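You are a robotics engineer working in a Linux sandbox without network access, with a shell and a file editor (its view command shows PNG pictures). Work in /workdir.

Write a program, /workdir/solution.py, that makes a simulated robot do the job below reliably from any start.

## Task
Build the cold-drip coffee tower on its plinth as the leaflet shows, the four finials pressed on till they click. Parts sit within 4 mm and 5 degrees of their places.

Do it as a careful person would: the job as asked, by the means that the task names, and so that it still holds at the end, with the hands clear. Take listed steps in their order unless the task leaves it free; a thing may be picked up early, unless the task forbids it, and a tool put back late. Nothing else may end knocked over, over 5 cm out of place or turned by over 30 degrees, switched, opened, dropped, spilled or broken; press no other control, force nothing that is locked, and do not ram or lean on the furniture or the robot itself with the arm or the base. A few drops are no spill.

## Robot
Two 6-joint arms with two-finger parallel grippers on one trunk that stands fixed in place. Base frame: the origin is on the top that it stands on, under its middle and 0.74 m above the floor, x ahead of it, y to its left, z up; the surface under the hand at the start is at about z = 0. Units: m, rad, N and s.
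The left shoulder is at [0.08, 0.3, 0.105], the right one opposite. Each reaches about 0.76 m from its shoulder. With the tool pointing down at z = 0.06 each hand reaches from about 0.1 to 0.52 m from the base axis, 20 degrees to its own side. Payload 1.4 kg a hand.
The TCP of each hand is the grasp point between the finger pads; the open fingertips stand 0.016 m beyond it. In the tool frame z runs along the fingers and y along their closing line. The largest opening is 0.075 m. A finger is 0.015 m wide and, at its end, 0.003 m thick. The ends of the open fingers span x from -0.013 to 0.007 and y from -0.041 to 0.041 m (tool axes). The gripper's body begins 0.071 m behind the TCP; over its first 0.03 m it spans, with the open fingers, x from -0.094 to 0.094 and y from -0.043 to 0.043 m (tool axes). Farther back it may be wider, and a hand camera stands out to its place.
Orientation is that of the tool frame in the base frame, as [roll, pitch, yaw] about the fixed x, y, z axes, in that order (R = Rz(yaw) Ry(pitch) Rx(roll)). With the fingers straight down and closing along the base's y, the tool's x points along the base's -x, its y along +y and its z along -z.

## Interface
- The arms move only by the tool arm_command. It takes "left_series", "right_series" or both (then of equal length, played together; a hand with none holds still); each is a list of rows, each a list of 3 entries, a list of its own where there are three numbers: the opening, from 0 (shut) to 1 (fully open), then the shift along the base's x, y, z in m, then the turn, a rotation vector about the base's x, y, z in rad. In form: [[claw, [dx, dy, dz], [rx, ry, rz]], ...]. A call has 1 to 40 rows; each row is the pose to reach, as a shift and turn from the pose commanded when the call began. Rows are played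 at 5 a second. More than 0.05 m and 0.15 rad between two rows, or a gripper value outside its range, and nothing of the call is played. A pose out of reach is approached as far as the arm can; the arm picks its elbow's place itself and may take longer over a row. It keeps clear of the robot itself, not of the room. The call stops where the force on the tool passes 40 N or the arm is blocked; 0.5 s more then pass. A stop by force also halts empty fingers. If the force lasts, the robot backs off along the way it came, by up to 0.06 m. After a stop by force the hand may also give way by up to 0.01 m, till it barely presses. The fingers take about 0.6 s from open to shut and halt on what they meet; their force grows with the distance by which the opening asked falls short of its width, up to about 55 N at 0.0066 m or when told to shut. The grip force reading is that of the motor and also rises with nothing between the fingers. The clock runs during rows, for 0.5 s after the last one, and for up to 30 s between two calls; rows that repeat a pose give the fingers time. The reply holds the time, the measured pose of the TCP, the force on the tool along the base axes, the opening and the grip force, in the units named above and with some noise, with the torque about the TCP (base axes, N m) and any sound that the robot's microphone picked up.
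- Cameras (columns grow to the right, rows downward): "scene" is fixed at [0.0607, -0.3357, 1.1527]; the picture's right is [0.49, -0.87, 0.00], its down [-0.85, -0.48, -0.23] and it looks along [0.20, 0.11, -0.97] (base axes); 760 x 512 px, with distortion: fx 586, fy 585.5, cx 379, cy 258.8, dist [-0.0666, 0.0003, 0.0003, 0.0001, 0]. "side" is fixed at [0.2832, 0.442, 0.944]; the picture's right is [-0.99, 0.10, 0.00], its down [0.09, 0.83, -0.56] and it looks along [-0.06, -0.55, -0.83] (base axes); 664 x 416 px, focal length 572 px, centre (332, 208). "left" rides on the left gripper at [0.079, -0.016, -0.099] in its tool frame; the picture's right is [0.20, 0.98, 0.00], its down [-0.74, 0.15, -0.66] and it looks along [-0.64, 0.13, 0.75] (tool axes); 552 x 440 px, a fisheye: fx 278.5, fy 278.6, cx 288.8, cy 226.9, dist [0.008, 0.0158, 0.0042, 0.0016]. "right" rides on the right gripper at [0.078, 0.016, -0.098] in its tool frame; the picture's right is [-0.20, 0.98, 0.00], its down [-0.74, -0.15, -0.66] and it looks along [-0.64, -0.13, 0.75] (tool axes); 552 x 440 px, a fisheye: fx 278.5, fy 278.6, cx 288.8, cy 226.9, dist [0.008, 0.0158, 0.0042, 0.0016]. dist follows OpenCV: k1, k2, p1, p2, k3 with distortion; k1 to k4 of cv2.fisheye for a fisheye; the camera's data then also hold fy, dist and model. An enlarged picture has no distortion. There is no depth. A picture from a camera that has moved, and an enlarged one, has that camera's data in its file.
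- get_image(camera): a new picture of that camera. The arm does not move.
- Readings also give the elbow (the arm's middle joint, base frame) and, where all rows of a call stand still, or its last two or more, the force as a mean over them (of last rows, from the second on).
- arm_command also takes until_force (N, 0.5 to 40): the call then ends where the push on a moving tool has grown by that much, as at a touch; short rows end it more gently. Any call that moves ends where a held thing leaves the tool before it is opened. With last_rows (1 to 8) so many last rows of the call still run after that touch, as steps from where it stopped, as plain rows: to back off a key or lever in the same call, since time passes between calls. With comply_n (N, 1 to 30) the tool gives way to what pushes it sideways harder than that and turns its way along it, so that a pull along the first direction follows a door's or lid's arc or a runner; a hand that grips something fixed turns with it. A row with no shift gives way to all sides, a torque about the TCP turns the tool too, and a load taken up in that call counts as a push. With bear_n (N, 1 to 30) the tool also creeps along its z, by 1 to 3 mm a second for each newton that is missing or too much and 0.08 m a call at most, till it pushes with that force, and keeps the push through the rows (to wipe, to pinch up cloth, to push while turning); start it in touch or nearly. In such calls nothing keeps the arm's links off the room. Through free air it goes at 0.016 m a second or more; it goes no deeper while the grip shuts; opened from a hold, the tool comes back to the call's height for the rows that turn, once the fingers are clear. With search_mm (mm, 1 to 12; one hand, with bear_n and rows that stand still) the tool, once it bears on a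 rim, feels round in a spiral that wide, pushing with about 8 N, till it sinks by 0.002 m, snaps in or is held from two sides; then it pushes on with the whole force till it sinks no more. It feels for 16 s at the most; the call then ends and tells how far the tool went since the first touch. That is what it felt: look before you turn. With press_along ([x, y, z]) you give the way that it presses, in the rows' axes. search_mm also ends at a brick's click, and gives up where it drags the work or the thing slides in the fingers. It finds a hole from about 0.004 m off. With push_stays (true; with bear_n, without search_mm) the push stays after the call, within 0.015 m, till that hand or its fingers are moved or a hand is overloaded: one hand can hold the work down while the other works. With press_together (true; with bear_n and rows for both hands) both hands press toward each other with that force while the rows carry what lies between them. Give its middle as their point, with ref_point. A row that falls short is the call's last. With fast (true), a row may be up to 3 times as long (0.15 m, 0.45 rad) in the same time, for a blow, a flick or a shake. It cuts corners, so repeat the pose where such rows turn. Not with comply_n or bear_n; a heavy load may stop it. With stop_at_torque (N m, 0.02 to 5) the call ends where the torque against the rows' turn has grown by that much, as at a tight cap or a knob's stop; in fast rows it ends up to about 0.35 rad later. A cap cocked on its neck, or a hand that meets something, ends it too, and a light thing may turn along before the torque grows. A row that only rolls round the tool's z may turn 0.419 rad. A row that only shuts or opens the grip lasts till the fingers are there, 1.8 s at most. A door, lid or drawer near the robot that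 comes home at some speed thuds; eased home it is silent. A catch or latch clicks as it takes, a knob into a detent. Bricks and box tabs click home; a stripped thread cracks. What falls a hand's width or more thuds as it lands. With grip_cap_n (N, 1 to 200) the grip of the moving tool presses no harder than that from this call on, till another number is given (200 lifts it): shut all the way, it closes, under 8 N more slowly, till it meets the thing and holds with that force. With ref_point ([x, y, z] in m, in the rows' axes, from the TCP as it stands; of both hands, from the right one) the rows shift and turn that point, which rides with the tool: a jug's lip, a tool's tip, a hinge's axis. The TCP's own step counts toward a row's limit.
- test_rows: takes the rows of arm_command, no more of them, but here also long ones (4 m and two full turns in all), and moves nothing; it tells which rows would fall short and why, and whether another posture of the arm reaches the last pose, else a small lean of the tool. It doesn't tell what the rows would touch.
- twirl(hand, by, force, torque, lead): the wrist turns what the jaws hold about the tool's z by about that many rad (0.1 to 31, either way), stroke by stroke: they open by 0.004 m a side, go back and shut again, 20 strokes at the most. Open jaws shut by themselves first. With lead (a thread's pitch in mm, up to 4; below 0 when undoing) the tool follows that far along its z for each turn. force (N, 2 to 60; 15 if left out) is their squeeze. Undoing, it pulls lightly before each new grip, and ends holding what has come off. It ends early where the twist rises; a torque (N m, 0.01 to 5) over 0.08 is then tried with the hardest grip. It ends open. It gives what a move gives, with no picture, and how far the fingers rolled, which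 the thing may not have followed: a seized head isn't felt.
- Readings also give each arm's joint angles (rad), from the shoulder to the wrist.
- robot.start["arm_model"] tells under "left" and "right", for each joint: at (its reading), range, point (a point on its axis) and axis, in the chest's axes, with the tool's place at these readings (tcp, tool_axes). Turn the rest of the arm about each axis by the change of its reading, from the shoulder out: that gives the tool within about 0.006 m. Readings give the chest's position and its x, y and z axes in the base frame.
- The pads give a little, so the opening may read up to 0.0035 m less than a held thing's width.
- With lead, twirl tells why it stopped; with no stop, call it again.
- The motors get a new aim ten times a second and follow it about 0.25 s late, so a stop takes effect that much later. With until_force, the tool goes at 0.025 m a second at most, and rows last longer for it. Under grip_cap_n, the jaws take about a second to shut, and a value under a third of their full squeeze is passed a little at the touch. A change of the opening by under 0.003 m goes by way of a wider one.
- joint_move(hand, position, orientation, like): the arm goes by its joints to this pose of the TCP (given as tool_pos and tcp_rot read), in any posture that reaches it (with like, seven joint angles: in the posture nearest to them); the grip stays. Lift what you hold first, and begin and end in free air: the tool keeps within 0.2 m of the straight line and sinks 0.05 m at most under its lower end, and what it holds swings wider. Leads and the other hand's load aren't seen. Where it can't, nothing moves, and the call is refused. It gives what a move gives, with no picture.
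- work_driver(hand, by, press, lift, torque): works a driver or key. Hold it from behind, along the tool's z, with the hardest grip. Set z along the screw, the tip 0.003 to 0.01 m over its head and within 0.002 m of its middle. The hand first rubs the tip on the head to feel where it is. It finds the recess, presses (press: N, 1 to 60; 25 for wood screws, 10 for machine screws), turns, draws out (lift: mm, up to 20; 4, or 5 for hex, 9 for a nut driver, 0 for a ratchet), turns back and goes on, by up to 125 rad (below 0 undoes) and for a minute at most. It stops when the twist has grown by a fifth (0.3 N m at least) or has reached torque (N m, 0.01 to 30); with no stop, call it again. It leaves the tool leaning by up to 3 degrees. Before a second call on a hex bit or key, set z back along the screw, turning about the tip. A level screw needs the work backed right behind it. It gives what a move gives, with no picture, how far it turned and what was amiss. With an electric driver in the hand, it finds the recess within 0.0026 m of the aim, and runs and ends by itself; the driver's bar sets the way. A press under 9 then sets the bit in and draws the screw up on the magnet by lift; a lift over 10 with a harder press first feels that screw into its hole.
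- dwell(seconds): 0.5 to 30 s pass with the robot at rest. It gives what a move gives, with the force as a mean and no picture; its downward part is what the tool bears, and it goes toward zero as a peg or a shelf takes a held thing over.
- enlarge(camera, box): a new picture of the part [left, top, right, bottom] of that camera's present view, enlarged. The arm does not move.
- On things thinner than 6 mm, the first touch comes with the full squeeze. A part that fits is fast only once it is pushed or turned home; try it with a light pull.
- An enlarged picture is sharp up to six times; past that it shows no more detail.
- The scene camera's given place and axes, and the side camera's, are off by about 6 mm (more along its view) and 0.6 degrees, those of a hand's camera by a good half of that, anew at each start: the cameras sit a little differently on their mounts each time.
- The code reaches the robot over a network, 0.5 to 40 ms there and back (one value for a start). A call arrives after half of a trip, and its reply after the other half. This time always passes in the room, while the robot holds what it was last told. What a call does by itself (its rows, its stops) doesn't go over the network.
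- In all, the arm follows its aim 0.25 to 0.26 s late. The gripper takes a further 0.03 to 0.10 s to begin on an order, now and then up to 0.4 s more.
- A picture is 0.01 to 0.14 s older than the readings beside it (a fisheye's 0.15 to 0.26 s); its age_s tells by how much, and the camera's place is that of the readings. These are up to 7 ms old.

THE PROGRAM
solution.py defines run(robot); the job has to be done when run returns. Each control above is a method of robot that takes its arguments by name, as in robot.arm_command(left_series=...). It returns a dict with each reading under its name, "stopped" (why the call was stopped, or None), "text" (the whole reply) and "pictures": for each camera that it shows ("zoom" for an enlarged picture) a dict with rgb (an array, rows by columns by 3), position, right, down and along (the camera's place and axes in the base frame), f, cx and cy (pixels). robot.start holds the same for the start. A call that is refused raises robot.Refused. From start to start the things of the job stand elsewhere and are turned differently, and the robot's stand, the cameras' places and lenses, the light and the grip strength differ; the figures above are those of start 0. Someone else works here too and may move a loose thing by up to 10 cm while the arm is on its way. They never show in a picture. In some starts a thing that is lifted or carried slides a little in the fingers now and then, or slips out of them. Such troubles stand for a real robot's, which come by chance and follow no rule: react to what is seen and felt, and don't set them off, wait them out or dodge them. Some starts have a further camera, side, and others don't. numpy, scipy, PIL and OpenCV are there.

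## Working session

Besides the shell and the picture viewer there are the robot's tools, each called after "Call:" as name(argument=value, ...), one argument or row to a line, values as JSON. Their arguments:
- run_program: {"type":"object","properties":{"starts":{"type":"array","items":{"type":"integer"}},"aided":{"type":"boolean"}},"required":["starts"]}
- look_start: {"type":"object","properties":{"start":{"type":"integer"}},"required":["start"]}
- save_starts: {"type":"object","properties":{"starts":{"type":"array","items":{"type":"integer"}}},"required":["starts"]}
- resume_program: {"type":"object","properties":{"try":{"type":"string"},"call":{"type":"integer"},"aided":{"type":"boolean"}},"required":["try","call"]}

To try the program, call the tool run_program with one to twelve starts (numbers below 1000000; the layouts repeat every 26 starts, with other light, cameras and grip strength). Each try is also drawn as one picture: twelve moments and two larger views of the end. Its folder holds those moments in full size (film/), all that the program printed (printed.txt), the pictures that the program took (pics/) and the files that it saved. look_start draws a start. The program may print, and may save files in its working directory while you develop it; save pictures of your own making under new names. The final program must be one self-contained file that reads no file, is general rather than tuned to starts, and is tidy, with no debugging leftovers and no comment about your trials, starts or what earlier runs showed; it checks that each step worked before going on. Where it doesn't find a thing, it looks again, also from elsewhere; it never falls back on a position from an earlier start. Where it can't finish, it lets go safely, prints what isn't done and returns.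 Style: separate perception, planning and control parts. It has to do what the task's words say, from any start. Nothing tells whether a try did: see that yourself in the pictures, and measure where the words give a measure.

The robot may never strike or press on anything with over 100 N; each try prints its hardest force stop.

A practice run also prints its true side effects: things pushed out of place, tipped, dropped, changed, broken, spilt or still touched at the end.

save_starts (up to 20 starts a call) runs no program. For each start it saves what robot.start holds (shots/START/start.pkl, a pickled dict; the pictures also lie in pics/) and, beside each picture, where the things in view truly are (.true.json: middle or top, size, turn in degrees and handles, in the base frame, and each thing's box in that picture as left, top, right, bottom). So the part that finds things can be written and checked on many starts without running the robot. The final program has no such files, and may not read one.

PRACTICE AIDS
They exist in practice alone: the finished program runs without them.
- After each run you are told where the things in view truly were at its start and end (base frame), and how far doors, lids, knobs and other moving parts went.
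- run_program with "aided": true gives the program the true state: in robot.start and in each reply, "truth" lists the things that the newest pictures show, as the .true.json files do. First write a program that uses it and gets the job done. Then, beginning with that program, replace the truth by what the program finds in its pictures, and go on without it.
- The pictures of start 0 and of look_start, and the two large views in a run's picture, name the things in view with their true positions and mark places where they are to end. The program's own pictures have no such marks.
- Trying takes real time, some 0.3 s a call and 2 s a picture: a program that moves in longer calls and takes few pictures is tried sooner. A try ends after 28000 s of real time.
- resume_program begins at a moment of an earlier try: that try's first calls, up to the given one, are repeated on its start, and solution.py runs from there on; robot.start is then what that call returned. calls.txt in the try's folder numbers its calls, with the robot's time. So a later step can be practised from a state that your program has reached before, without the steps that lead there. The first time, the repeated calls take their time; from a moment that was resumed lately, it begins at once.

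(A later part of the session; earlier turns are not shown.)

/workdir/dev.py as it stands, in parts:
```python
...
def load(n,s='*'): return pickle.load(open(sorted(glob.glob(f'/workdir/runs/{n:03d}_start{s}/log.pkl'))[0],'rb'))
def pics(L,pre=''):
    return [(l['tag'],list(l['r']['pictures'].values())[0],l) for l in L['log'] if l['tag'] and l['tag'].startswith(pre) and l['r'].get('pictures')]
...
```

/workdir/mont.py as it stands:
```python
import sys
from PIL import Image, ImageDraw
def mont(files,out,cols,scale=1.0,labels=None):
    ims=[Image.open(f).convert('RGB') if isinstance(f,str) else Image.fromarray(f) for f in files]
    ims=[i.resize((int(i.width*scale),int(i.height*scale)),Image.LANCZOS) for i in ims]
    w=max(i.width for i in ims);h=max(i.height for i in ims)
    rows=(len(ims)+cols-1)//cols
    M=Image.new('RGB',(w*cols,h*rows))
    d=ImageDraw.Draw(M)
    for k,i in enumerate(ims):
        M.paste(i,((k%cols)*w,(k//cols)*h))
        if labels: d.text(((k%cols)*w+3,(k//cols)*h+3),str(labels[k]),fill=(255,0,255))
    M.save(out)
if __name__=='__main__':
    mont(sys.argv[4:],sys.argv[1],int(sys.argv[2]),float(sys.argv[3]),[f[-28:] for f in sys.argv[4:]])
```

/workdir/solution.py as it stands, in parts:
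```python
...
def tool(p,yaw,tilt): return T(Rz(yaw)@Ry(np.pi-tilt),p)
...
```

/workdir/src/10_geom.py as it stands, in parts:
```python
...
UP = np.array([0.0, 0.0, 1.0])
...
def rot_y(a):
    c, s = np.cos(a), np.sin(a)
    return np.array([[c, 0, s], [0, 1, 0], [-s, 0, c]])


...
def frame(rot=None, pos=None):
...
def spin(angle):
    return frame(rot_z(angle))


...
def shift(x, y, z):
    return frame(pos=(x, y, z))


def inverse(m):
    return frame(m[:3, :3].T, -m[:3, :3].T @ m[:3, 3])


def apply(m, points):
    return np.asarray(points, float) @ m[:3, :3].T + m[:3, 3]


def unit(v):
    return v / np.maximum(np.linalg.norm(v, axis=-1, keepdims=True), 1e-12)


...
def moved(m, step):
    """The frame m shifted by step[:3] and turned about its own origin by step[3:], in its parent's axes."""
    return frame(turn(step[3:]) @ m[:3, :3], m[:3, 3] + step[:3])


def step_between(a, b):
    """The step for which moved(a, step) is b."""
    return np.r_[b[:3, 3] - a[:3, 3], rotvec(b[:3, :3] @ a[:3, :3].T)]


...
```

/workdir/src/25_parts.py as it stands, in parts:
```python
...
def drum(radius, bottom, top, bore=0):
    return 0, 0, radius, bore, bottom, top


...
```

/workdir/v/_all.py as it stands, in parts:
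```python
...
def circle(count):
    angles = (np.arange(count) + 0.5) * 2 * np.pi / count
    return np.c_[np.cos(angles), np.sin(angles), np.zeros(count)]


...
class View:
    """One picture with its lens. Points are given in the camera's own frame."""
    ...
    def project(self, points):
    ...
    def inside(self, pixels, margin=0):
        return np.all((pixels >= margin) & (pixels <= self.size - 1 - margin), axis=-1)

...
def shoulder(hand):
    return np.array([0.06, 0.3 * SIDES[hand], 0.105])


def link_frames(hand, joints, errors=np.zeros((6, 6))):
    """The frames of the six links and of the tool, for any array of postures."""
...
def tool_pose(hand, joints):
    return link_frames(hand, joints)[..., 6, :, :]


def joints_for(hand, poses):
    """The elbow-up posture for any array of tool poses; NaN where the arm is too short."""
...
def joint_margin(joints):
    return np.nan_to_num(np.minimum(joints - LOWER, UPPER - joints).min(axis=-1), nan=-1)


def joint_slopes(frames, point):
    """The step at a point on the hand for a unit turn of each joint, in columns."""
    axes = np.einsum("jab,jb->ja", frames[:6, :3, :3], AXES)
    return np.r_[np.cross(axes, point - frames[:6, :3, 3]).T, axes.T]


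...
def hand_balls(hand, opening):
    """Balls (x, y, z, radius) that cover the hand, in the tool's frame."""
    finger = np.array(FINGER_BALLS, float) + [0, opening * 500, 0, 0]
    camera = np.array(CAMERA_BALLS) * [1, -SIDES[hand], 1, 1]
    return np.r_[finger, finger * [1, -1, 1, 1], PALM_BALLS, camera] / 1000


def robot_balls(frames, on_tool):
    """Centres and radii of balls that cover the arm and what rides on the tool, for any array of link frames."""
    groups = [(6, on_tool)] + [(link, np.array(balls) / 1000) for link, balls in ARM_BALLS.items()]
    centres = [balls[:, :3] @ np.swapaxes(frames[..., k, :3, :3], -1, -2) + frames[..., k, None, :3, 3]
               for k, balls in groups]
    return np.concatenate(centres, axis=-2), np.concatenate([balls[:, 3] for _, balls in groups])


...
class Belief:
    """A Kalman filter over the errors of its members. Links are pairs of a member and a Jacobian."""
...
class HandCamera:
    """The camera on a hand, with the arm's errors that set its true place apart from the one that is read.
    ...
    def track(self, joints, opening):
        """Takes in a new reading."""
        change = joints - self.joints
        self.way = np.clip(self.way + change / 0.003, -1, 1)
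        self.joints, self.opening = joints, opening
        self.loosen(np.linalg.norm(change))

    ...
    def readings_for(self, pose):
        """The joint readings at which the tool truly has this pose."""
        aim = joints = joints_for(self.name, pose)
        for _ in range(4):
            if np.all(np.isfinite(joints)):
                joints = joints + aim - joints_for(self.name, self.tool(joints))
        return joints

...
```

```bash
cd /workdir && cat > src/50_plan.py <<'E'
# ---------------------------------------------------------------- planning: free space, grasps and paths

STAND = [(np.eye(4), np.array([drum(60, 0, 70), drum(25, 0, 900)]) / 1000)] + [
    (shift(*shoulder(hand)[:2], 0), np.array([(35, 100, 2, 0, 0, 22), drum(48, 0, 150)]) / 1000) for hand in SIDES]
RESTING_ARM = np.array([drum(75, 150, 250), drum(130, 250, 600)]) / 1000
TILTS = np.radians([-20, -10, 0, 8, 16, 24, 30, 36, 42, 48])
SPARE_OPENING = 0.018
HOVER = 0.015


class Space:
    """What one arm must keep clear of: the table, the robot, and things given as pairs of a pose and its blocks."""

    def __init__(self, hand, things):
        others = [(shift(*shoulder(other)[:2], 0), RESTING_ARM) for other in SIDES if other != hand]
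        things = list(things) + STAND + others
        self.hand = hand
        self.backs = np.array([inverse(pose) for pose, blocks in things for _ in blocks], np.float32)
        self.blocks = np.concatenate([blocks for _, blocks in things]).astype(np.float32)

    def distances(self, points):
        """Distance from each point to the nearest block."""
        local = points.astype(np.float32) @ self.backs[:, :3, :3].reshape(-1, 3).T + self.backs[:, :3, 3].ravel()
        x, y, z = np.moveaxis(local.reshape(points.shape[:-1] + (-1, 3)), -1, 0)
        half_x, half_y, corner, bore, bottom, top = self.blocks.T
        side = np.hypot(np.maximum(np.abs(x) - half_x, 0), np.maximum(np.abs(y) - half_y, 0)) - corner
        side, end = np.maximum(side, np.where(bore > 0, bore - np.hypot(x, y), -1)), np.maximum(bottom - z, z - top)
        return np.where((side > 0) & (end > 0), np.hypot(side, end), np.maximum(side, end)).min(axis=-1)

    def clearance(self, joints, on_tool):
        """For each posture, the least gap that is left after an allowance that grows away from the fingertips."""
        frames = link_frames(self.hand, joints)
        centres, radii = robot_balls(frames, on_tool)
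        far = np.linalg.norm(centres - apply_each(frames[:, 6], (0, 0, 0.014))[:, None], axis=2)
        radii = radii + np.minimum(0.05 * far, 0.008)
        above_table = np.where(far < 0.045, centres[..., 2] + 0.01, centres[..., 2])
        gaps = np.minimum(self.distances(centres), above_table) - radii
        upper_arm = (centres - frames[:, 1, None, :3, 3])[:, :len(on_tool)] @ frames[:, 1, :3, :3]
        upper_arm[..., 2] -= np.clip(upper_arm[..., 2], 0, LINKS[2, 2])
        own = np.linalg.norm(upper_arm, axis=2) - 0.045 - radii[:, :len(on_tool)]
        return np.minimum(gaps.min(axis=1), own.min(axis=1))


def load_balls(kind, in_tool):
    """Balls that roughly fill a held part, in the tool's frame."""
    balls = []
    for half_x, half_y, corner, _, bottom, top in kind.blocks:
        radius = min(corner, max((top - bottom) / 2, 0.004), 0.012)
        spots = corner * circle(10) * (1 - radius / corner) if corner > radius else np.zeros((1, 3))
        if half_x:
            spots = np.array(list(itertools.product(np.linspace(-1, 1, 9) * (half_x + corner - radius),
                                                    np.linspace(-1, 1, 3) * (half_y + corner - radius), [0])))
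        levels = np.linspace(bottom + radius, max(top - radius, bottom + radius), int((top - bottom) / 0.016) + 1)
        balls += [np.r_[apply(in_tool, spot + level * UP), radius] for spot in spots for level in levels]
    return np.array(balls)


def grasps_of(kind):
    """Tool poses in the part's frame, one for each tilt of the hand about the line that the fingers close on."""
    for tilt in TILTS:
        height = kind.grip[0] + 0.006 * np.cos(tilt) + max(0.007 * np.sin(tilt), -0.005 * np.sin(tilt))
        yield tilt, frame(rot_y(np.pi - tilt), height * UP) @ shift(0, 0, -0.010)


def likenesses(kind):
    """The turns about its own axis that leave a part looking the same."""
    count = 36 if kind.round else 2
    return np.array([spin(2 * np.pi * k / count) for k in range(count)])


def hover_height(kind):
    """How far the hand rises from its grasp till the fingertips are clear of the part."""
    return kind.height - kind.grip[0] + HOVER


def best_stance(space, kind, pose, grasp, rise):
    """Of the like poses of a part, the one at which the grasp is easiest, with a score that is positive if it works."""
    poses = pose @ likenesses(kind)
    lifts = np.array([shift(0, 0, z) for z in np.linspace(0, rise, 4)])
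    joints = joints_for(space.hand, lifts[:, None] @ poses @ grasp)
    margin = np.minimum(joint_margin(joints), np.nan_to_num(joints[..., 2]) - 0.45).min(axis=0) - 0.05
    score = np.minimum(margin / 0.15, 1)
    usable = np.flatnonzero(score > 0)
    if len(usable):
        balls = hand_balls(space.hand, min(kind.grip[1] + SPARE_OPENING, WIDEST))
        gaps = space.clearance(joints[:, usable].reshape(-1, 6), balls).reshape(4, -1).min(axis=0)
        twist = np.abs(joints[0, usable, 4]) + 0.5 * np.abs(joints[0, usable, 5])
        stretch = np.maximum(1.2 - joints[0, usable, 2], 0)
        score[usable] = np.minimum(score[usable], np.minimum(gaps / 0.012, 1)) / (1 + 0.08 * twist + 0.4 * stretch)
    return score.max(), poses[score.argmax()]


@dataclass
class Transfer:
    """One hand takes a part from one pose to another, with the tool at the grasp's pose in the part's frame."""
    score: float
    hand: str
    grasp: np.ndarray
    source: np.ndarray
    target: np.ndarray


def plan_transfers(spaces, kind, source, target, depth):
    """All workable ways to take a part to a target that it sinks into by depth, the best first."""
    found = []
    for space, (tilt, grasp) in itertools.product(spaces, grasps_of(kind)):
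        at_source, first = best_stance(space, kind, source, grasp, max(hover_height(kind), 2 * HOVER))
        if at_source > 0:
            at_target, last = best_stance(space, kind, target, grasp, max(hover_height(kind), depth + HOVER))
            score = min(at_source, at_target) + 0.2 * max(at_source, at_target) * (at_target > 0)
            found.append(Transfer(score / (1 + 0.4 * abs(tilt - 0.15)), space.hand, grasp, first, last))
    return sorted((t for t in found if t.score > 0), key=lambda t: -t.score)


def postures_between(hand, a, b, pace):
    """Postures on the straight line from a to b (without a), at most pace apart at the tool."""
    poses = tool_pose(hand, np.linspace(a, b, 6))
    steps = np.array([step_between(*pair) for pair in itertools.pairwise(poses)])
    length = 5 * max(np.linalg.norm(steps[:, :3], axis=1).max(), np.linalg.norm(steps[:, 3:], axis=1).max() / 3)
    return np.linspace(a, b, int(max(length, np.abs(b - a).max() / 4) / pace) + 2)[1:]


def plan_path(space, start, goal, on_tool):
    """Corner postures of a short path that keeps its distance from everything, or None."""
    ends = tool_pose(space.hand, np.array([start, goal]))[:, :3, 3]
    end_gaps = space.clearance(np.array([start, goal]), on_tool)

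    def slack(a, b):
        postures = postures_between(space.hand, a, b, 0.012)
        from_ends = np.linalg.norm(tool_pose(space.hand, postures)[:, None, :3, 3] - ends, axis=2)
        wanted = np.minimum((np.minimum(end_gaps, 0.008) - 0.003 + 0.12 * from_ends).min(axis=1), 0.025)
        return (space.clearance(postures, on_tool) - wanted).min()

    def exits(joints):
        pose, found = tool_pose(space.hand, joints), [(joints, 1.0)]
        inward = unit((shoulder(space.hand) - pose[:3, 3]) * [1, 1, 0])
        for rise, back in itertools.product((0.03, 0.06, 0.1, 0.15, 0.21, 0.28), (0, 0.4, 1.0)):
            above = joints_for(space.hand, frame(pos=rise * (UP + back * inward)) @ pose)
            if np.all(np.isfinite(above)) and abs(above[0] - joints[0]) < 0.5:
                above = np.clip(above, LOWER + 0.06, UPPER - 0.06)
                found.append((above, slack(joints, above)))
        return found

    def length(pair):
        corners = tool_pose(space.hand, np.array([start, pair[0][0], pair[1][0], goal]))[:, :3, 3]
        return np.linalg.norm(np.diff(corners, axis=0), axis=1).sum()

    best, best_slack = None, -0.008
    for (first, out), (last, back) in sorted(itertools.product(exits(start), exits(goal)), key=length):
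        if min(out, back) > best_slack and (through := min(out, back, slack(first, last))) > best_slack:
            best, best_slack = [first, last, goal], through
            if through >= 0:
                break
    return best
E
python3 - <<'E'
s=open('/workdir/src/10_geom.py').read()
s=s.replace('''def unit(v):''','''def apply_each(frames, point):
    return frames[..., :3, :3] @ np.asarray(point, float) + frames[..., :3, 3]


def unit(v):''')
open('/workdir/src/10_geom.py','w').write(s)
E
cat > src/60_arm.py <<'E'
# ---------------------------------------------------------------- control: moving one arm

class Arm:
    """Drives one arm through postures, aiming ahead of each joint by as much as friction holds it back."""
    FRICTION = np.array([0.0045, 0.010, 0.010, 0.010, 0.0085, 0.008])
    SCATTER = np.array([0.002, 0.003, 0.003, 0.003, 0.0025, 0.003])

    def __init__(self, robot, camera):
        self.robot, self.camera, self.hand = robot, camera, camera.name
        self.reply, self.opening, self.sounds = robot.start, WIDEST, []
        self.aim = told_pose(robot.start, self.hand)

    @property
    def joints(self):
        return self.camera.joints

    @property
    def width(self):
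        return self.reply[self.hand + "_grip_width"]

    def command(self, aims, **options):
        """Plays aims for the joints, one to a row. Returns why the robot stopped, if it did."""
        poses = tool_pose(self.hand, np.clip(aims, LOWER + 0.005, UPPER - 0.005))
        for first in range(0, len(poses), 40):
            steps = [step_between(self.aim, pose) for pose in poses[first:first + 40]]
            rows = [[float(self.opening / WIDEST), step[:3].tolist(), step[3:].tolist()] for step in steps]
            self.reply = self.robot.arm_command(**{self.hand + "_series": rows}, **options)
            self.aim = moved(self.aim, steps[-1])
            self.camera.track(joints_for(self.hand, told_pose(self.reply, self.hand)), self.width)
            if self.reply["stopped"]:
                self.aim = tool_pose(self.hand, self.joints + self.FRICTION * self.camera.way)
                return self.reply["stopped"]
        return None

    def follow(self, corners, pace):
        """Goes through the corner postures on straight lines, by about pace a row."""
        aims, last = [], self.joints
        for corner in corners:
            if np.abs(corner - last).max() > 1e-6:
                line = postures_between(self.hand, last, corner, pace)
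                ahead = self.FRICTION * np.clip((corner - last) / 0.004, -1, 1)
                eased = [(2 * last + line[0]) / 3, *line[:-1], (2 * corner + np.r_[[last], line][-2]) / 3, corner]
                aims += [posture + ahead for posture in eased]
                last = corner
        return self.command(np.array(aims)) if aims else None

    def glide(self, pose, pace=0.006):
        """Takes the tool on a straight line to a true pose."""
        start = self.camera.tool()
        step = step_between(start, pose)
        count = int(max(np.linalg.norm(step[:3]), np.linalg.norm(step[3:]) / 4) / pace) + 2
        line = np.array([self.camera.readings_for(moved(start, step * (k + 1) / count)) for k in range(count)])
        if not np.all(np.isfinite(line)):
            return "out of reach"
        speeds = np.diff(np.r_[[self.joints], line], axis=0) * count
        return self.command(line + self.FRICTION * np.clip(speeds / 0.004, -1, 1))

    def trim(self, step, point, weights):
        """A small step of a point on the hand, by those joints whose scatter spoils it least."""
        slopes = weights[:, None] * joint_slopes(link_frames(self.hand, self.joints), point)
        options = []
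        for used in itertools.product((0, 1), repeat=6):
            part = slopes * used
            change = np.linalg.solve(part.T @ part + 1e-4 * np.eye(6), part.T @ (weights * step))
            options.append((np.sum((weights * step - part @ change) ** 2) + np.sum((part * self.SCATTER) ** 2)
                            + 1e-4 * change @ change + 1e-9 * sum(used), change))
        change = min(options, key=lambda option: option[0])[1]
        if not change.any():
            return False
        way = np.where((np.abs(change) < 0.008) & (slopes[2] != 0) & (np.arange(6) % 4 > 0), -np.sign(slopes[2]),
                       np.sign(change)) * (change != 0)
        start = self.joints + change - way * np.maximum(change * way, 0.014)
        back = start - way * self.FRICTION * (np.abs(start - self.joints) > 1e-6)
        ramp = np.linspace(start, self.joints + change, 4)[1:] + way * self.FRICTION
        self.command(np.r_[[back, back], ramp])
        return True

    def set_opening(self, opening, rows=2, **options):
        self.opening = float(np.clip(opening, 0, WIDEST))
        return self.command(np.tile(joints_for(self.hand, self.aim), (rows, 1)), **options)


def told_pose(reply, hand):
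    return frame(Rotation.from_euler("xyz", reply[hand + "_tcp_rot"]).as_matrix(), reply[hand + "_tool_pos"])


def resting_posture(hand, swing=1.7):
    return np.array([swing * SIDES[hand], -0.35, 1.35, 1.45, 0, 0])
E
cat > build.sh <<'E'
#!/bin/bash
# usage: build.sh [extra.py]  -> solution.py
cd /workdir; python3 - "$@" <<'P'
import glob,sys
fs=sorted(glob.glob('src/*.py'))+sys.argv[1:]
open('solution.py','w').write('\n\n\n'.join(open(f).read().strip('\n') for f in fs)+'\n')
P
python3 -m py_compile solution.py && wc -l solution.py
E
chmod +x build.sh; cat > rec.py <<'E'
import pickle as _pickle, time as _time
np.set_printoptions(precision=4, suppress=True, linewidth=200)


class Recorder:
    def __init__(self, robot):
        self._r, self.start, self.Refused, self.log, self.tag = robot, robot.start, robot.Refused, [], None

    def __getattr__(self, name):
        def call(**k):
            r = getattr(self._r, name)(**k)
            self.log.append(dict(name=name, tag=self.tag, args=k, r=r))
            return r
        return call

    def save(self):
        _pickle.dump(dict(start=self.start, log=self.log), open('log.pkl', 'wb'))
E
cat > e6.py <<'E'
def run(robot):
    robot = Recorder(robot)
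    try:
        belief = Belief()
        arms = [Arm(robot, HandCamera(belief, h, View(robot.start['pictures'][h]), told_pose(robot.start, h))) for h in SIDES]
        errs = []
        for arm in arms:
            robot.tag = 'fing ' + arm.hand
            s = arm.follow([resting_posture(arm.hand, 0)], 0.04)
            robot.enlarge(camera=arm.hand, box=[190, 140, 390, 300])
            if s: print('STOP', s)
        for swing in (0, 1.7, 0.9):
            for arm in arms:
                q = resting_posture(arm.hand, swing)
                s = arm.follow([q], 0.04)
                errs.append(arm.joints - q)
                if s: print('STOP', s)
            robot.tag = 'scene %.1f' % swing
            robot.get_image(camera='scene')
            if swing == 1.7:
                robot.tag = 'side'
                if 'side' in robot.start['pictures']: robot.get_image(camera='side')
                v = View(robot.start['pictures']['scene'])
                for x in (0.1, 0.33, 0.56):
                    for y in (-0.66, -0.42, -0.18, 0.06, 0.3):
                        u = v.project(apply(inverse(v.told_pose), [x, y, 0.02]))[0]
                        if v.inside(u, -40):
                            a = np.clip(u - (111, 75), 0, v.size - (222, 150)).astype(int)
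                            robot.tag = 'tile'
                            robot.enlarge(camera='scene', box=[*a.tolist(), *(a + (222, 150)).tolist()])
    finally:
        robot.save()
E
./build.sh rec.py e6.py
```

```text
1057 solution.py
```

Call:
run_program(
  starts=[0,3,9],
  aided=true,
)

```text
start 0: the program ran to its end; ended at 21 s after 29 calls; force stops 0; side effects: none; picture: runs/008_start0/film.png
truly, at the start (base frame, m): wooden leg middle [0.359, 0.138, 0.062], turned -83.0 degrees; brass post middle [0.412, 0.144, 0.058], turned -83.0 degrees; wooden leg middle [0.365, 0.087, 0.062], turned -83.0 degrees; brass post middle [0.419, 0.093, 0.058], turned -83.0 degrees; wooden leg middle [0.371, 0.035, 0.062], turned -83.0 degrees; brass post middle [0.425, 0.041, 0.058], turned -83.0 degrees; wooden leg middle [0.377, -0.017, 0.062], turned -83.0 degrees; brass post middle [0.431, -0.01, 0.058], turned -83.0 degrees; tower shelf middle [0.206, -0.035, 0.005], turned -8.0 degrees; tower shelf middle [0.198, 0.122, 0.005], turned -42.0 degrees; carafe middle [0.234, -0.358, 0.031], turned -11.0 degrees; narrow coffee cylinder middle [0.154, -0.384, 0.033], turned 79.0 degrees; wide water flask middle [0.421, -0.206, 0.036], turned -157.0 degrees; drip filter middle [0.052, -0.458, 0.03], turned 19.0 degrees; valve needle middle [0.41, -0.065, 0.057], turned -83.0 degrees; flask lid middle [0.396, -0.654, 0.012], turned 8.0 degrees
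truly, at the end (base frame, m): wooden leg middle [0.359, 0.138, 0.062], turned -83.0 degrees; brass post middle [0.412, 0.144, 0.058], turned -83.0 degrees; wooden leg middle [0.365, 0.087, 0.062], turned -83.0 degrees; brass post middle [0.419, 0.093, 0.058], turned -83.0 degrees; wooden leg middle [0.371, 0.035, 0.062], turned -83.0 degrees; brass post middle [0.425, 0.041, 0.058], turned -83.0 degrees; wooden leg middle [0.377, -0.017, 0.062], turned -83.0 degrees; brass post middle [0.431, -0.01, 0.058], turned -83.0 degrees; tower shelf middle [0.206, -0.035, 0.005], turned -8.0 degrees; tower shelf middle [0.198, 0.122, 0.005], turned -42.0 degrees; carafe middle [0.234, -0.358, 0.031], turned -11.0 degrees; narrow coffee cylinder middle [0.154, -0.384, 0.033], turned 79.0 degrees; wide water flask middle [0.421, -0.206, 0.036], turned -157.0 degrees; drip filter middle [0.052, -0.458, 0.03], turned 19.0 degrees; valve needle middle [0.41, -0.065, 0.057], turned -83.0 degrees; flask lid middle [0.396, -0.654, 0.012], turned 8.0 degrees

start 3: the program ran to its end; ended at 20 s after 26 calls; force stops 0; side effects: none; picture: runs/008_start3/film.png
truly, at the start (base frame, m): wooden leg middle [0.245, 0.446, 0.062], turned -101.0 degrees; brass post middle [0.298, 0.435, 0.058], turned -101.0 degrees; wooden leg middle [0.236, 0.395, 0.062], turned -101.0 degrees; brass post middle [0.289, 0.384, 0.058], turned -101.0 degrees; wooden leg middle [0.226, 0.344, 0.062], turned -101.0 degrees; brass post middle [0.279, 0.333, 0.058], turned -101.0 degrees; wooden leg middle [0.216, 0.293, 0.062], turned -101.0 degrees; brass post middle [0.269, 0.282, 0.058], turned -101.0 degrees; tower shelf middle [0.4, 0.386, 0.005], turned 100.0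 degrees; tower shelf middle [0.112, 0.452, 0.005], turned 99.0 degrees; carafe middle [0.097, 0.043, 0.031], turned 104.0 degrees; narrow coffee cylinder middle [0.385, -0.017, 0.033], turned -168.0 degrees; wide water flask middle [0.118, -0.056, 0.036], turned 127.0 degrees; drip filter middle [0.173, -0.174, 0.03], turned 143.0 degrees; valve needle middle [0.232, 0.236, 0.057], turned -101.0 degrees; flask lid middle [0.333, -0.166, 0.012], turned 27.0 degrees
truly, at the end (base frame, m): wooden leg middle [0.245, 0.446, 0.062], turned -101.0 degrees; brass post middle [0.298, 0.435, 0.058], turned -101.0 degrees; wooden leg middle [0.236, 0.395, 0.062], turned -101.0 degrees; brass post middle [0.289, 0.384, 0.058], turned -101.0 degrees; wooden leg middle [0.226, 0.344, 0.062], turned -101.0 degrees; brass post middle [0.279, 0.333, 0.058], turned -101.0 degrees; wooden leg middle [0.216, 0.293, 0.062], turned -101.0 degrees; brass post middle [0.269, 0.282, 0.058], turned -101.0 degrees; tower shelf middle [0.4, 0.386, 0.005], turned 100.0 degrees; tower shelf middle [0.112, 0.452, 0.005], turned 99.0 degrees; carafe middle [0.097, 0.043, 0.031], turned 104.0 degrees; narrow coffee cylinder middle [0.385, -0.017, 0.033], turned -168.0 degrees; wide water flask middle [0.118, -0.056, 0.036], turned 127.0 degrees; drip filter middle [0.173, -0.174, 0.03], turned 143.0 degrees; valve needle middle [0.232, 0.236, 0.057], turned -101.0 degrees; flask lid middle [0.333, -0.166, 0.012], turned 27.0 degrees

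start 9: the program ran to its end; ended at 19 s after 29 calls; force stops 0; side effects: none; picture: runs/008_start9/film.png
truly, at the start (base frame, m): wooden leg middle [0.104, 0.177, 0.062], turned -74.0 degrees; brass post middle [0.156, 0.192, 0.058], turned -74.0 degrees; wooden leg middle [0.119, 0.127, 0.062], turned -74.0 degrees; brass post middle [0.17, 0.142, 0.058], turned -74.0 degrees; wooden leg middle [0.133, 0.077, 0.062], turned -74.0 degrees; brass post middle [0.185, 0.092, 0.058], turned -74.0 degrees; wooden leg middle [0.148, 0.027, 0.062], turned -74.0 degrees; brass post middle [0.2, 0.042, 0.058], turned -74.0 degrees; tower shelf middle [0.36, -0.075, 0.005], turned -103.0 degrees; tower shelf middle [-0.021, -0.156, 0.005], turned -20.0 degrees; carafe middle [0.562, -0.245, 0.031], turned 3.0 degrees; narrow coffee cylinder middle [0.456, -0.397, 0.033], turned 0.0 degrees; wide water flask middle [0.39, -0.313, 0.036], turned 5.0 degrees; drip filter middle [0.694, -0.325, 0.03], turned 87.0 degrees; valve needle middle [0.189, -0.015, 0.057], turned -74.0 degrees; flask lid middle [0.464, -0.555, 0.012], turned 51.0 degrees
truly, at the end (base frame, m): wooden leg middle [0.104, 0.177, 0.062], turned -74.0 degrees; brass post middle [0.156, 0.192, 0.058], turned -74.0 degrees; wooden leg middle [0.119, 0.127, 0.062], turned -74.0 degrees; brass post middle [0.17, 0.142, 0.058], turned -74.0 degrees; wooden leg middle [0.133, 0.077, 0.062], turned -74.0 degrees; brass post middle [0.185, 0.092, 0.058], turned -74.0 degrees; wooden leg middle [0.148, 0.027, 0.062], turned -74.0 degrees; brass post middle [0.2, 0.042, 0.058], turned -74.0 degrees; tower shelf middle [0.36, -0.075, 0.005], turned -103.0 degrees; tower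 shelf middle [-0.021, -0.156, 0.005], turned -20.0 degrees; carafe middle [0.562, -0.245, 0.031], turned 3.0 degrees; narrow coffee cylinder middle [0.456, -0.397, 0.033], turned 0.0 degrees; wide water flask middle [0.39, -0.313, 0.036], turned 5.0 degrees; drip filter middle [0.694, -0.325, 0.03], turned 87.0 degrees; valve needle middle [0.189, -0.015, 0.057], turned -74.0 degrees; flask lid middle [0.464, -0.555, 0.012], turned 51.0 degrees
```

Call:
run_program(
  starts=[1,2,5,7,10,12],
  aided=true,
)

```text
start 1: the program ran to its end; ended at 20 s after 28 calls; force stops 0; side effects: none; picture: runs/009_start1/film.png
truly, at the start (base frame, m): wooden leg middle [0.428, 0.352, 0.062], turned -104.0 degrees; brass post middle [0.481, 0.34, 0.058], turned -104.0 degrees; wooden leg middle [0.416, 0.302, 0.062], turned -104.0 degrees; brass post middle [0.469, 0.289, 0.058], turned -104.0 degrees; wooden leg middle [0.404, 0.251, 0.062], turned -104.0 degrees; brass post middle [0.456, 0.239, 0.058], turned -104.0 degrees; wooden leg middle [0.391, 0.201, 0.062], turned -104.0 degrees; brass post middle [0.444, 0.188, 0.058], turned -104.0 degrees; tower shelf middle [0.146, 0.175, 0.005], turned -165.0 degrees; tower shelf middle [0.265, 0.31, 0.005], turned 81.0 degrees; carafe middle [0.428, -0.315, 0.031], turned 108.0 degrees; narrow coffee cylinder middle [0.443, -0.473, 0.033], turned 111.0 degrees; wide water flask middle [0.136, -0.145, 0.036], turned 43.0 degrees; drip filter middle [0.219, -0.483, 0.03], turned 68.0 degrees; valve needle middle [0.405, 0.144, 0.057], turned -104.0 degrees; flask lid middle [0.331, -0.379, 0.012], turned -16.0 degrees
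truly, at the end (base frame, m): wooden leg middle [0.428, 0.352, 0.062], turned -104.0 degrees; brass post middle [0.481, 0.34, 0.058], turned -104.0 degrees; wooden leg middle [0.416, 0.302, 0.062], turned -104.0 degrees; brass post middle [0.469, 0.289, 0.058], turned -104.0 degrees; wooden leg middle [0.404, 0.251, 0.062], turned -104.0 degrees; brass post middle [0.456, 0.239, 0.058], turned -104.0 degrees; wooden leg middle [0.391, 0.201, 0.062], turned -104.0 degrees; brass post middle [0.444, 0.188, 0.058], turned -104.0 degrees; tower shelf middle [0.146, 0.175, 0.005], turned -165.0 degrees; tower shelf middle [0.265, 0.31, 0.005], turned 81.0 degrees; carafe middle [0.428, -0.315, 0.031], turned 108.0 degrees; narrow coffee cylinder middle [0.443, -0.473, 0.033], turned 111.0 degrees; wide water flask middle [0.136, -0.145, 0.036], turned 43.0 degrees; drip filter middle [0.219, -0.483, 0.03], turned 68.0 degrees; valve needle middle [0.405, 0.144, 0.057], turned -104.0 degrees; flask lid middle [0.331, -0.379, 0.012], turned -16.0 degrees

start 2: the program ran to its end; ended at 20 s after 29 calls; force stops 0; side effects: none; picture: runs/009_start2/film.png
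truly, at the start (base frame, m): wooden leg middle [0.343, 0.058, 0.062], turned -72.0 degrees; brass post middle [0.395, 0.074, 0.058], turned -72.0 degrees; wooden leg middle [0.359, 0.008, 0.062], turned -72.0 degrees; brass post middle [0.411, 0.025, 0.058], turned -72.0 degrees; wooden leg middle [0.375, -0.041, 0.062], turned -72.0 degrees; brass post middle [0.426, -0.025, 0.058], turned -72.0 degrees; wooden leg middle [0.391, -0.091, 0.062], turned -72.0 degrees; brass post middle [0.442, -0.074, 0.058], turned -72.0 degrees; tower shelf middle [0.049, -0.164, 0.005], turned 0.0 degrees; tower shelf middle [0.134, 0.001, 0.005], turned -25.0 degrees; carafe middle [0.271, -0.618, 0.031], turned -177.0 degrees; narrow coffee cylinder middle [0.166, -0.607, 0.033], turned -97.0 degrees; wide water flask middle [0.144, -0.454, 0.036], turned 4.0 degrees; drip filter middle [0.443, -0.282, 0.03], turned 18.0 degrees; valve needle middle [0.432, -0.132, 0.057], turned -72.0 degrees; flask lid middle [0.218, -0.731, 0.012], turned -141.0 degrees
truly, at the end (base frame, m): wooden leg middle [0.343, 0.058, 0.062], turned -72.0 degrees; brass post middle [0.395, 0.074, 0.058], turned -72.0 degrees; wooden leg middle [0.359, 0.008, 0.062], turned -72.0 degrees; brass post middle [0.411, 0.025, 0.058], turned -72.0 degrees; wooden leg middle [0.375, -0.041, 0.062], turned -72.0 degrees; brass post middle [0.426, -0.025, 0.058], turned -72.0 degrees; wooden leg middle [0.391, -0.091, 0.062], turned -72.0 degrees; brass post middle [0.442, -0.074, 0.058], turned -72.0 degrees; tower shelf middle [0.049, -0.164, 0.005], turned 0.0 degrees; tower shelf middle [0.134, 0.001, 0.005], turned -25.0 degrees; carafe middle [0.271, -0.618, 0.031], turned -177.0 degrees; narrow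 coffee cylinder middle [0.166, -0.607, 0.033], turned -97.0 degrees; wide water flask middle [0.144, -0.454, 0.036], turned 4.0 degrees; drip filter middle [0.443, -0.282, 0.03], turned 18.0 degrees; valve needle middle [0.432, -0.132, 0.057], turned -72.0 degrees; flask lid middle [0.218, -0.731, 0.012], turned -141.0 degrees

start 5: the program ran to its end; ended at 20 s after 29 calls; force stops 0; side effects: none; picture: runs/009_start5/film.png
truly, at the start (base frame, m): wooden leg middle [0.344, 0.299, 0.062], turned -92.0 degrees; brass post middle [0.398, 0.296, 0.058], turned -92.0 degrees; wooden leg middle [0.342, 0.247, 0.062], turned -92.0 degrees; brass post middle [0.396, 0.244, 0.058], turned -92.0 degrees; wooden leg middle [0.34, 0.195, 0.062], turned -92.0 degrees; brass post middle [0.393, 0.192, 0.058], turned -92.0 degrees; wooden leg middle [0.337, 0.143, 0.062], turned -92.0 degrees; brass post middle [0.391, 0.141, 0.058], turned -92.0 degrees; tower shelf middle [0.402, -0.08, 0.005], turned 20.0 degrees; tower shelf middle [0.191, 0.257, 0.005], turned 53.0 degrees; carafe middle [0.588, -0.329, 0.031], turned -24.0 degrees; narrow coffee cylinder middle [0.131, -0.066, 0.033], turned 38.0 degrees; wide water flask middle [0.369, -0.368, 0.036], turned -97.0 degrees; drip filter middle [0.259, -0.523, 0.03], turned -67.0 degrees; valve needle middle [0.362, 0.09, 0.057], turned -92.0 degrees; flask lid middle [0.169, -0.248, 0.012], turned 86.0 degrees
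truly, at the end (base frame, m): wooden leg middle [0.344, 0.299, 0.062], turned -92.0 degrees; brass post middle [0.398, 0.296, 0.058], turned -92.0 degrees; wooden leg middle [0.342, 0.247, 0.062], turned -92.0 degrees; brass post middle [0.396, 0.244, 0.058], turned -92.0 degrees; wooden leg middle [0.34, 0.195, 0.062], turned -92.0 degrees; brass post middle [0.393, 0.192, 0.058], turned -92.0 degrees; wooden leg middle [0.337, 0.143, 0.062], turned -92.0 degrees; brass post middle [0.391, 0.141, 0.058], turned -92.0 degrees; tower shelf middle [0.402, -0.08, 0.005], turned 20.0 degrees; tower shelf middle [0.191, 0.257, 0.005], turned 53.0 degrees; carafe middle [0.588, -0.329, 0.031], turned -24.0 degrees; narrow coffee cylinder middle [0.131, -0.066, 0.033], turned 38.0 degrees; wide water flask middle [0.369, -0.368, 0.036], turned -97.0 degrees; drip filter middle [0.259, -0.523, 0.03], turned -67.0 degrees; valve needle middle [0.362, 0.09, 0.057], turned -92.0 degrees; flask lid middle [0.169, -0.248, 0.012], turned 86.0 degrees

start 7: the program ran to its end; ended at 20 s after 29 calls; force stops 0; side effects: none; picture: runs/009_start7/film.png
truly, at the start (base frame, m): wooden leg middle [0.322, 0.149, 0.062], turned -97.0 degrees; brass post middle [0.376, 0.142, 0.058], turned -97.0 degrees; wooden leg middle [0.315, 0.097, 0.062], turned -97.0 degrees; brass post middle [0.369, 0.091, 0.058], turned -97.0 degrees; wooden leg middle [0.309, 0.046, 0.062], turned -97.0 degrees; brass post middle [0.362, 0.039, 0.058], turned -97.0 degrees; wooden leg middle [0.302, -0.006, 0.062], turned -97.0 degrees; brass post middle [0.356, -0.013, 0.058], turned -97.0 degrees; tower shelf middle [0.054, -0.113, 0.005], turned -21.0 degrees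; tower shelf middle [0.132, 0.092, 0.005], turned -35.0 degrees; carafe middle [0.532, -0.517, 0.031], turned -27.0 degrees; narrow coffee cylinder middle [0.403, -0.602, 0.033], turned -98.0 degrees; wide water flask middle [0.334, -0.702, 0.036], turned 143.0 degrees; drip filter middle [0.426, -0.342, 0.03], turned 140.0 degrees; valve needle middle [0.322, -0.061, 0.057], turned -97.0 degrees; flask lid middle [0.207, -0.387, 0.012], turned 70.0 degrees
truly, at the end (base frame, m): wooden leg middle [0.322, 0.149, 0.062], turned -97.0 degrees; brass post middle [0.376, 0.142, 0.058], turned -97.0 degrees; wooden leg middle [0.315, 0.097, 0.062], turned -97.0 degrees; brass post middle [0.369, 0.091, 0.058], turned -97.0 degrees; wooden leg middle [0.309, 0.046, 0.062], turned -97.0 degrees; brass post middle [0.362, 0.039, 0.058], turned -97.0 degrees; wooden leg middle [0.302, -0.006, 0.062], turned -97.0 degrees; brass post middle [0.356, -0.013, 0.058], turned -97.0 degrees; tower shelf middle [0.054, -0.113, 0.005], turned -21.0 degrees; tower shelf middle [0.132, 0.092, 0.005], turned -35.0 degrees; carafe middle [0.532, -0.517, 0.031], turned -27.0 degrees; narrow coffee cylinder middle [0.403, -0.602, 0.033], turned -98.0 degrees; wide water flask middle [0.334, -0.702, 0.036], turned 143.0 degrees; drip filter middle [0.426, -0.342, 0.03], turned 140.0 degrees; valve needle middle [0.322, -0.061, 0.057], turned -97.0 degrees; flask lid middle [0.207, -0.387, 0.012], turned 70.0 degrees

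start 10: the program ran to its end; ended at 20 s after 29 calls; force stops 0; side effects: none; picture: runs/009_start10/film.png
truly, at the start (base frame, m): wooden leg middle [0.362, 0.396, 0.062], turned -76.0 degrees; brass post middle [0.414, 0.409, 0.058], turned -76.0 degrees; wooden leg middle [0.374, 0.346, 0.062], turned -76.0 degrees; brass post middle [0.427, 0.359, 0.058], turned -76.0 degrees; wooden leg middle [0.387, 0.295, 0.062], turned -76.0 degrees; brass post middle [0.439, 0.308, 0.058], turned -76.0 degrees; wooden leg middle [0.4, 0.245, 0.062], turned -76.0 degrees; brass post middle [0.452, 0.258, 0.058], turned -76.0 degrees; tower shelf middle [0.415, 0.089, 0.005], turned -141.0 degrees; tower shelf middle [0.236, 0.21, 0.005], turned -157.0 degrees; carafe middle [0.446, -0.287, 0.031], turned -139.0 degrees; narrow coffee cylinder middle [0.156, 0.025, 0.033], turned 40.0 degrees; wide water flask middle [0.271, -0.427, 0.036], turned 133.0 degrees; drip filter middle [0.402, -0.106, 0.03], turned -175.0 degrees; valve needle middle [0.439, 0.201, 0.057], turned -76.0 degrees; flask lid middle [0.011, -0.157, 0.012], turned 93.0 degrees
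truly, at the end (base frame, m): wooden leg middle [0.362, 0.396, 0.062], turned -76.0 degrees; brass post middle [0.414, 0.409, 0.058], turned -76.0 degrees; wooden leg middle [0.374, 0.346, 0.062], turned -76.0 degrees; brass post middle [0.427, 0.359, 0.058], turned -76.0 degrees; wooden leg middle [0.387, 0.295, 0.062], turned -76.0 degrees; brass post middle [0.439, 0.308, 0.058], turned -76.0 degrees; wooden leg middle [0.4, 0.245, 0.062], turned -76.0 degrees; brass post middle [0.452, 0.258, 0.058], turned -76.0 degrees; tower shelf middle [0.415, 0.089, 0.005], turned -141.0 degrees; tower shelf middle [0.236, 0.21, 0.005], turned -157.0 degrees; carafe middle [0.446, -0.287, 0.031], turned -139.0 degrees; narrow coffee cylinder middle [0.156, 0.025, 0.033], turned 40.0 degrees; wide water flask middle [0.271, -0.427, 0.036], turned 133.0 degrees; drip filter middle [0.402, -0.106, 0.03], turned -175.0 degrees; valve needle middle [0.439, 0.201, 0.057], turned -76.0 degrees; flask lid middle [0.011, -0.157, 0.012], turned 93.0 degrees

start 12: the program ran to its end; ended at 21 s after 29 calls; force stops 0; side effects: none; picture: runs/009_start12/film.png
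truly, at the start (base frame, m): wooden leg middle [0.304, -0.005, 0.062], turned -91.0 degrees; brass post middle [0.358, -0.005, 0.058], turned -91.0 degrees; wooden leg middle [0.304, -0.057, 0.062], turned -91.0 degrees; brass post middle [0.358, -0.057, 0.058], turned -91.0 degrees; wooden leg middle [0.303, -0.109, 0.062], turned -91.0 degrees; brass post middle [0.357, -0.109, 0.058], turned -91.0 degrees; wooden leg middle [0.302, -0.161, 0.062], turned -91.0 degrees; brass post middle [0.356, -0.161, 0.058], turned -91.0 degrees; tower shelf middle [0.142, -0.107, 0.005], turned -76.0 degrees; tower shelf middle [0.572, -0.124, 0.005], turned -136.0 degrees; carafe middle [0.154, -0.322, 0.031], turned 1.0 degrees; narrow coffee cylinder middle [0.445, -0.507, 0.033], turned 27.0 degrees; wide water flask middle [0.301, -0.553, 0.036], turned 70.0 degrees; drip filter middle [0.364, -0.715, 0.03], turned 137.0 degrees; valve needle middle [0.329, -0.213, 0.057], turned -91.0 degrees; flask lid middle [0.13, -0.739, 0.012], turned 10.0 degrees
truly, at the end (base frame, m): wooden leg middle [0.304, -0.005, 0.062], turned -91.0 degrees; brass post middle [0.358, -0.005, 0.058], turned -91.0 degrees; wooden leg middle [0.304, -0.057, 0.062], turned -91.0 degrees; brass post middle [0.358, -0.057, 0.058], turned -91.0 degrees; wooden leg middle [0.303, -0.109, 0.062], turned -91.0 degrees; brass post middle [0.357, -0.109, 0.058], turned -91.0 degrees; wooden leg middle [0.302, -0.161, 0.062], turned -91.0 degrees; brass post middle [0.356, -0.161, 0.058], turned -91.0 degrees; tower shelf middle [0.142, -0.107, 0.005], turned -76.0 degrees; tower shelf middle [0.572, -0.124, 0.005], turned -136.0 degrees; carafe middle [0.154, -0.322, 0.031], turned 1.0 degrees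; narrow coffee cylinder middle [0.445, -0.507, 0.033], turned 27.0 degrees; wide water flask middle [0.301, -0.553, 0.036], turned 70.0 degrees; drip filter middle [0.364, -0.715, 0.03], turned 137.0 degrees; valve needle middle [0.329, -0.213, 0.057], turned -91.0 degrees; flask lid middle [0.13, -0.739, 0.012], turned 10.0 degrees
```

```bash
cd /workdir && python3 -c "
from dev import *
ims=[]
for r,s in ((8,0),(8,3),(8,9),(9,5)):
    L=load(r,s);ims+=[p['rgb'] for t,p,l in pics(L,'scene')][:2]
mont(ims,'v/a.png',2,0.8)
"
```

```text
(no output)
```

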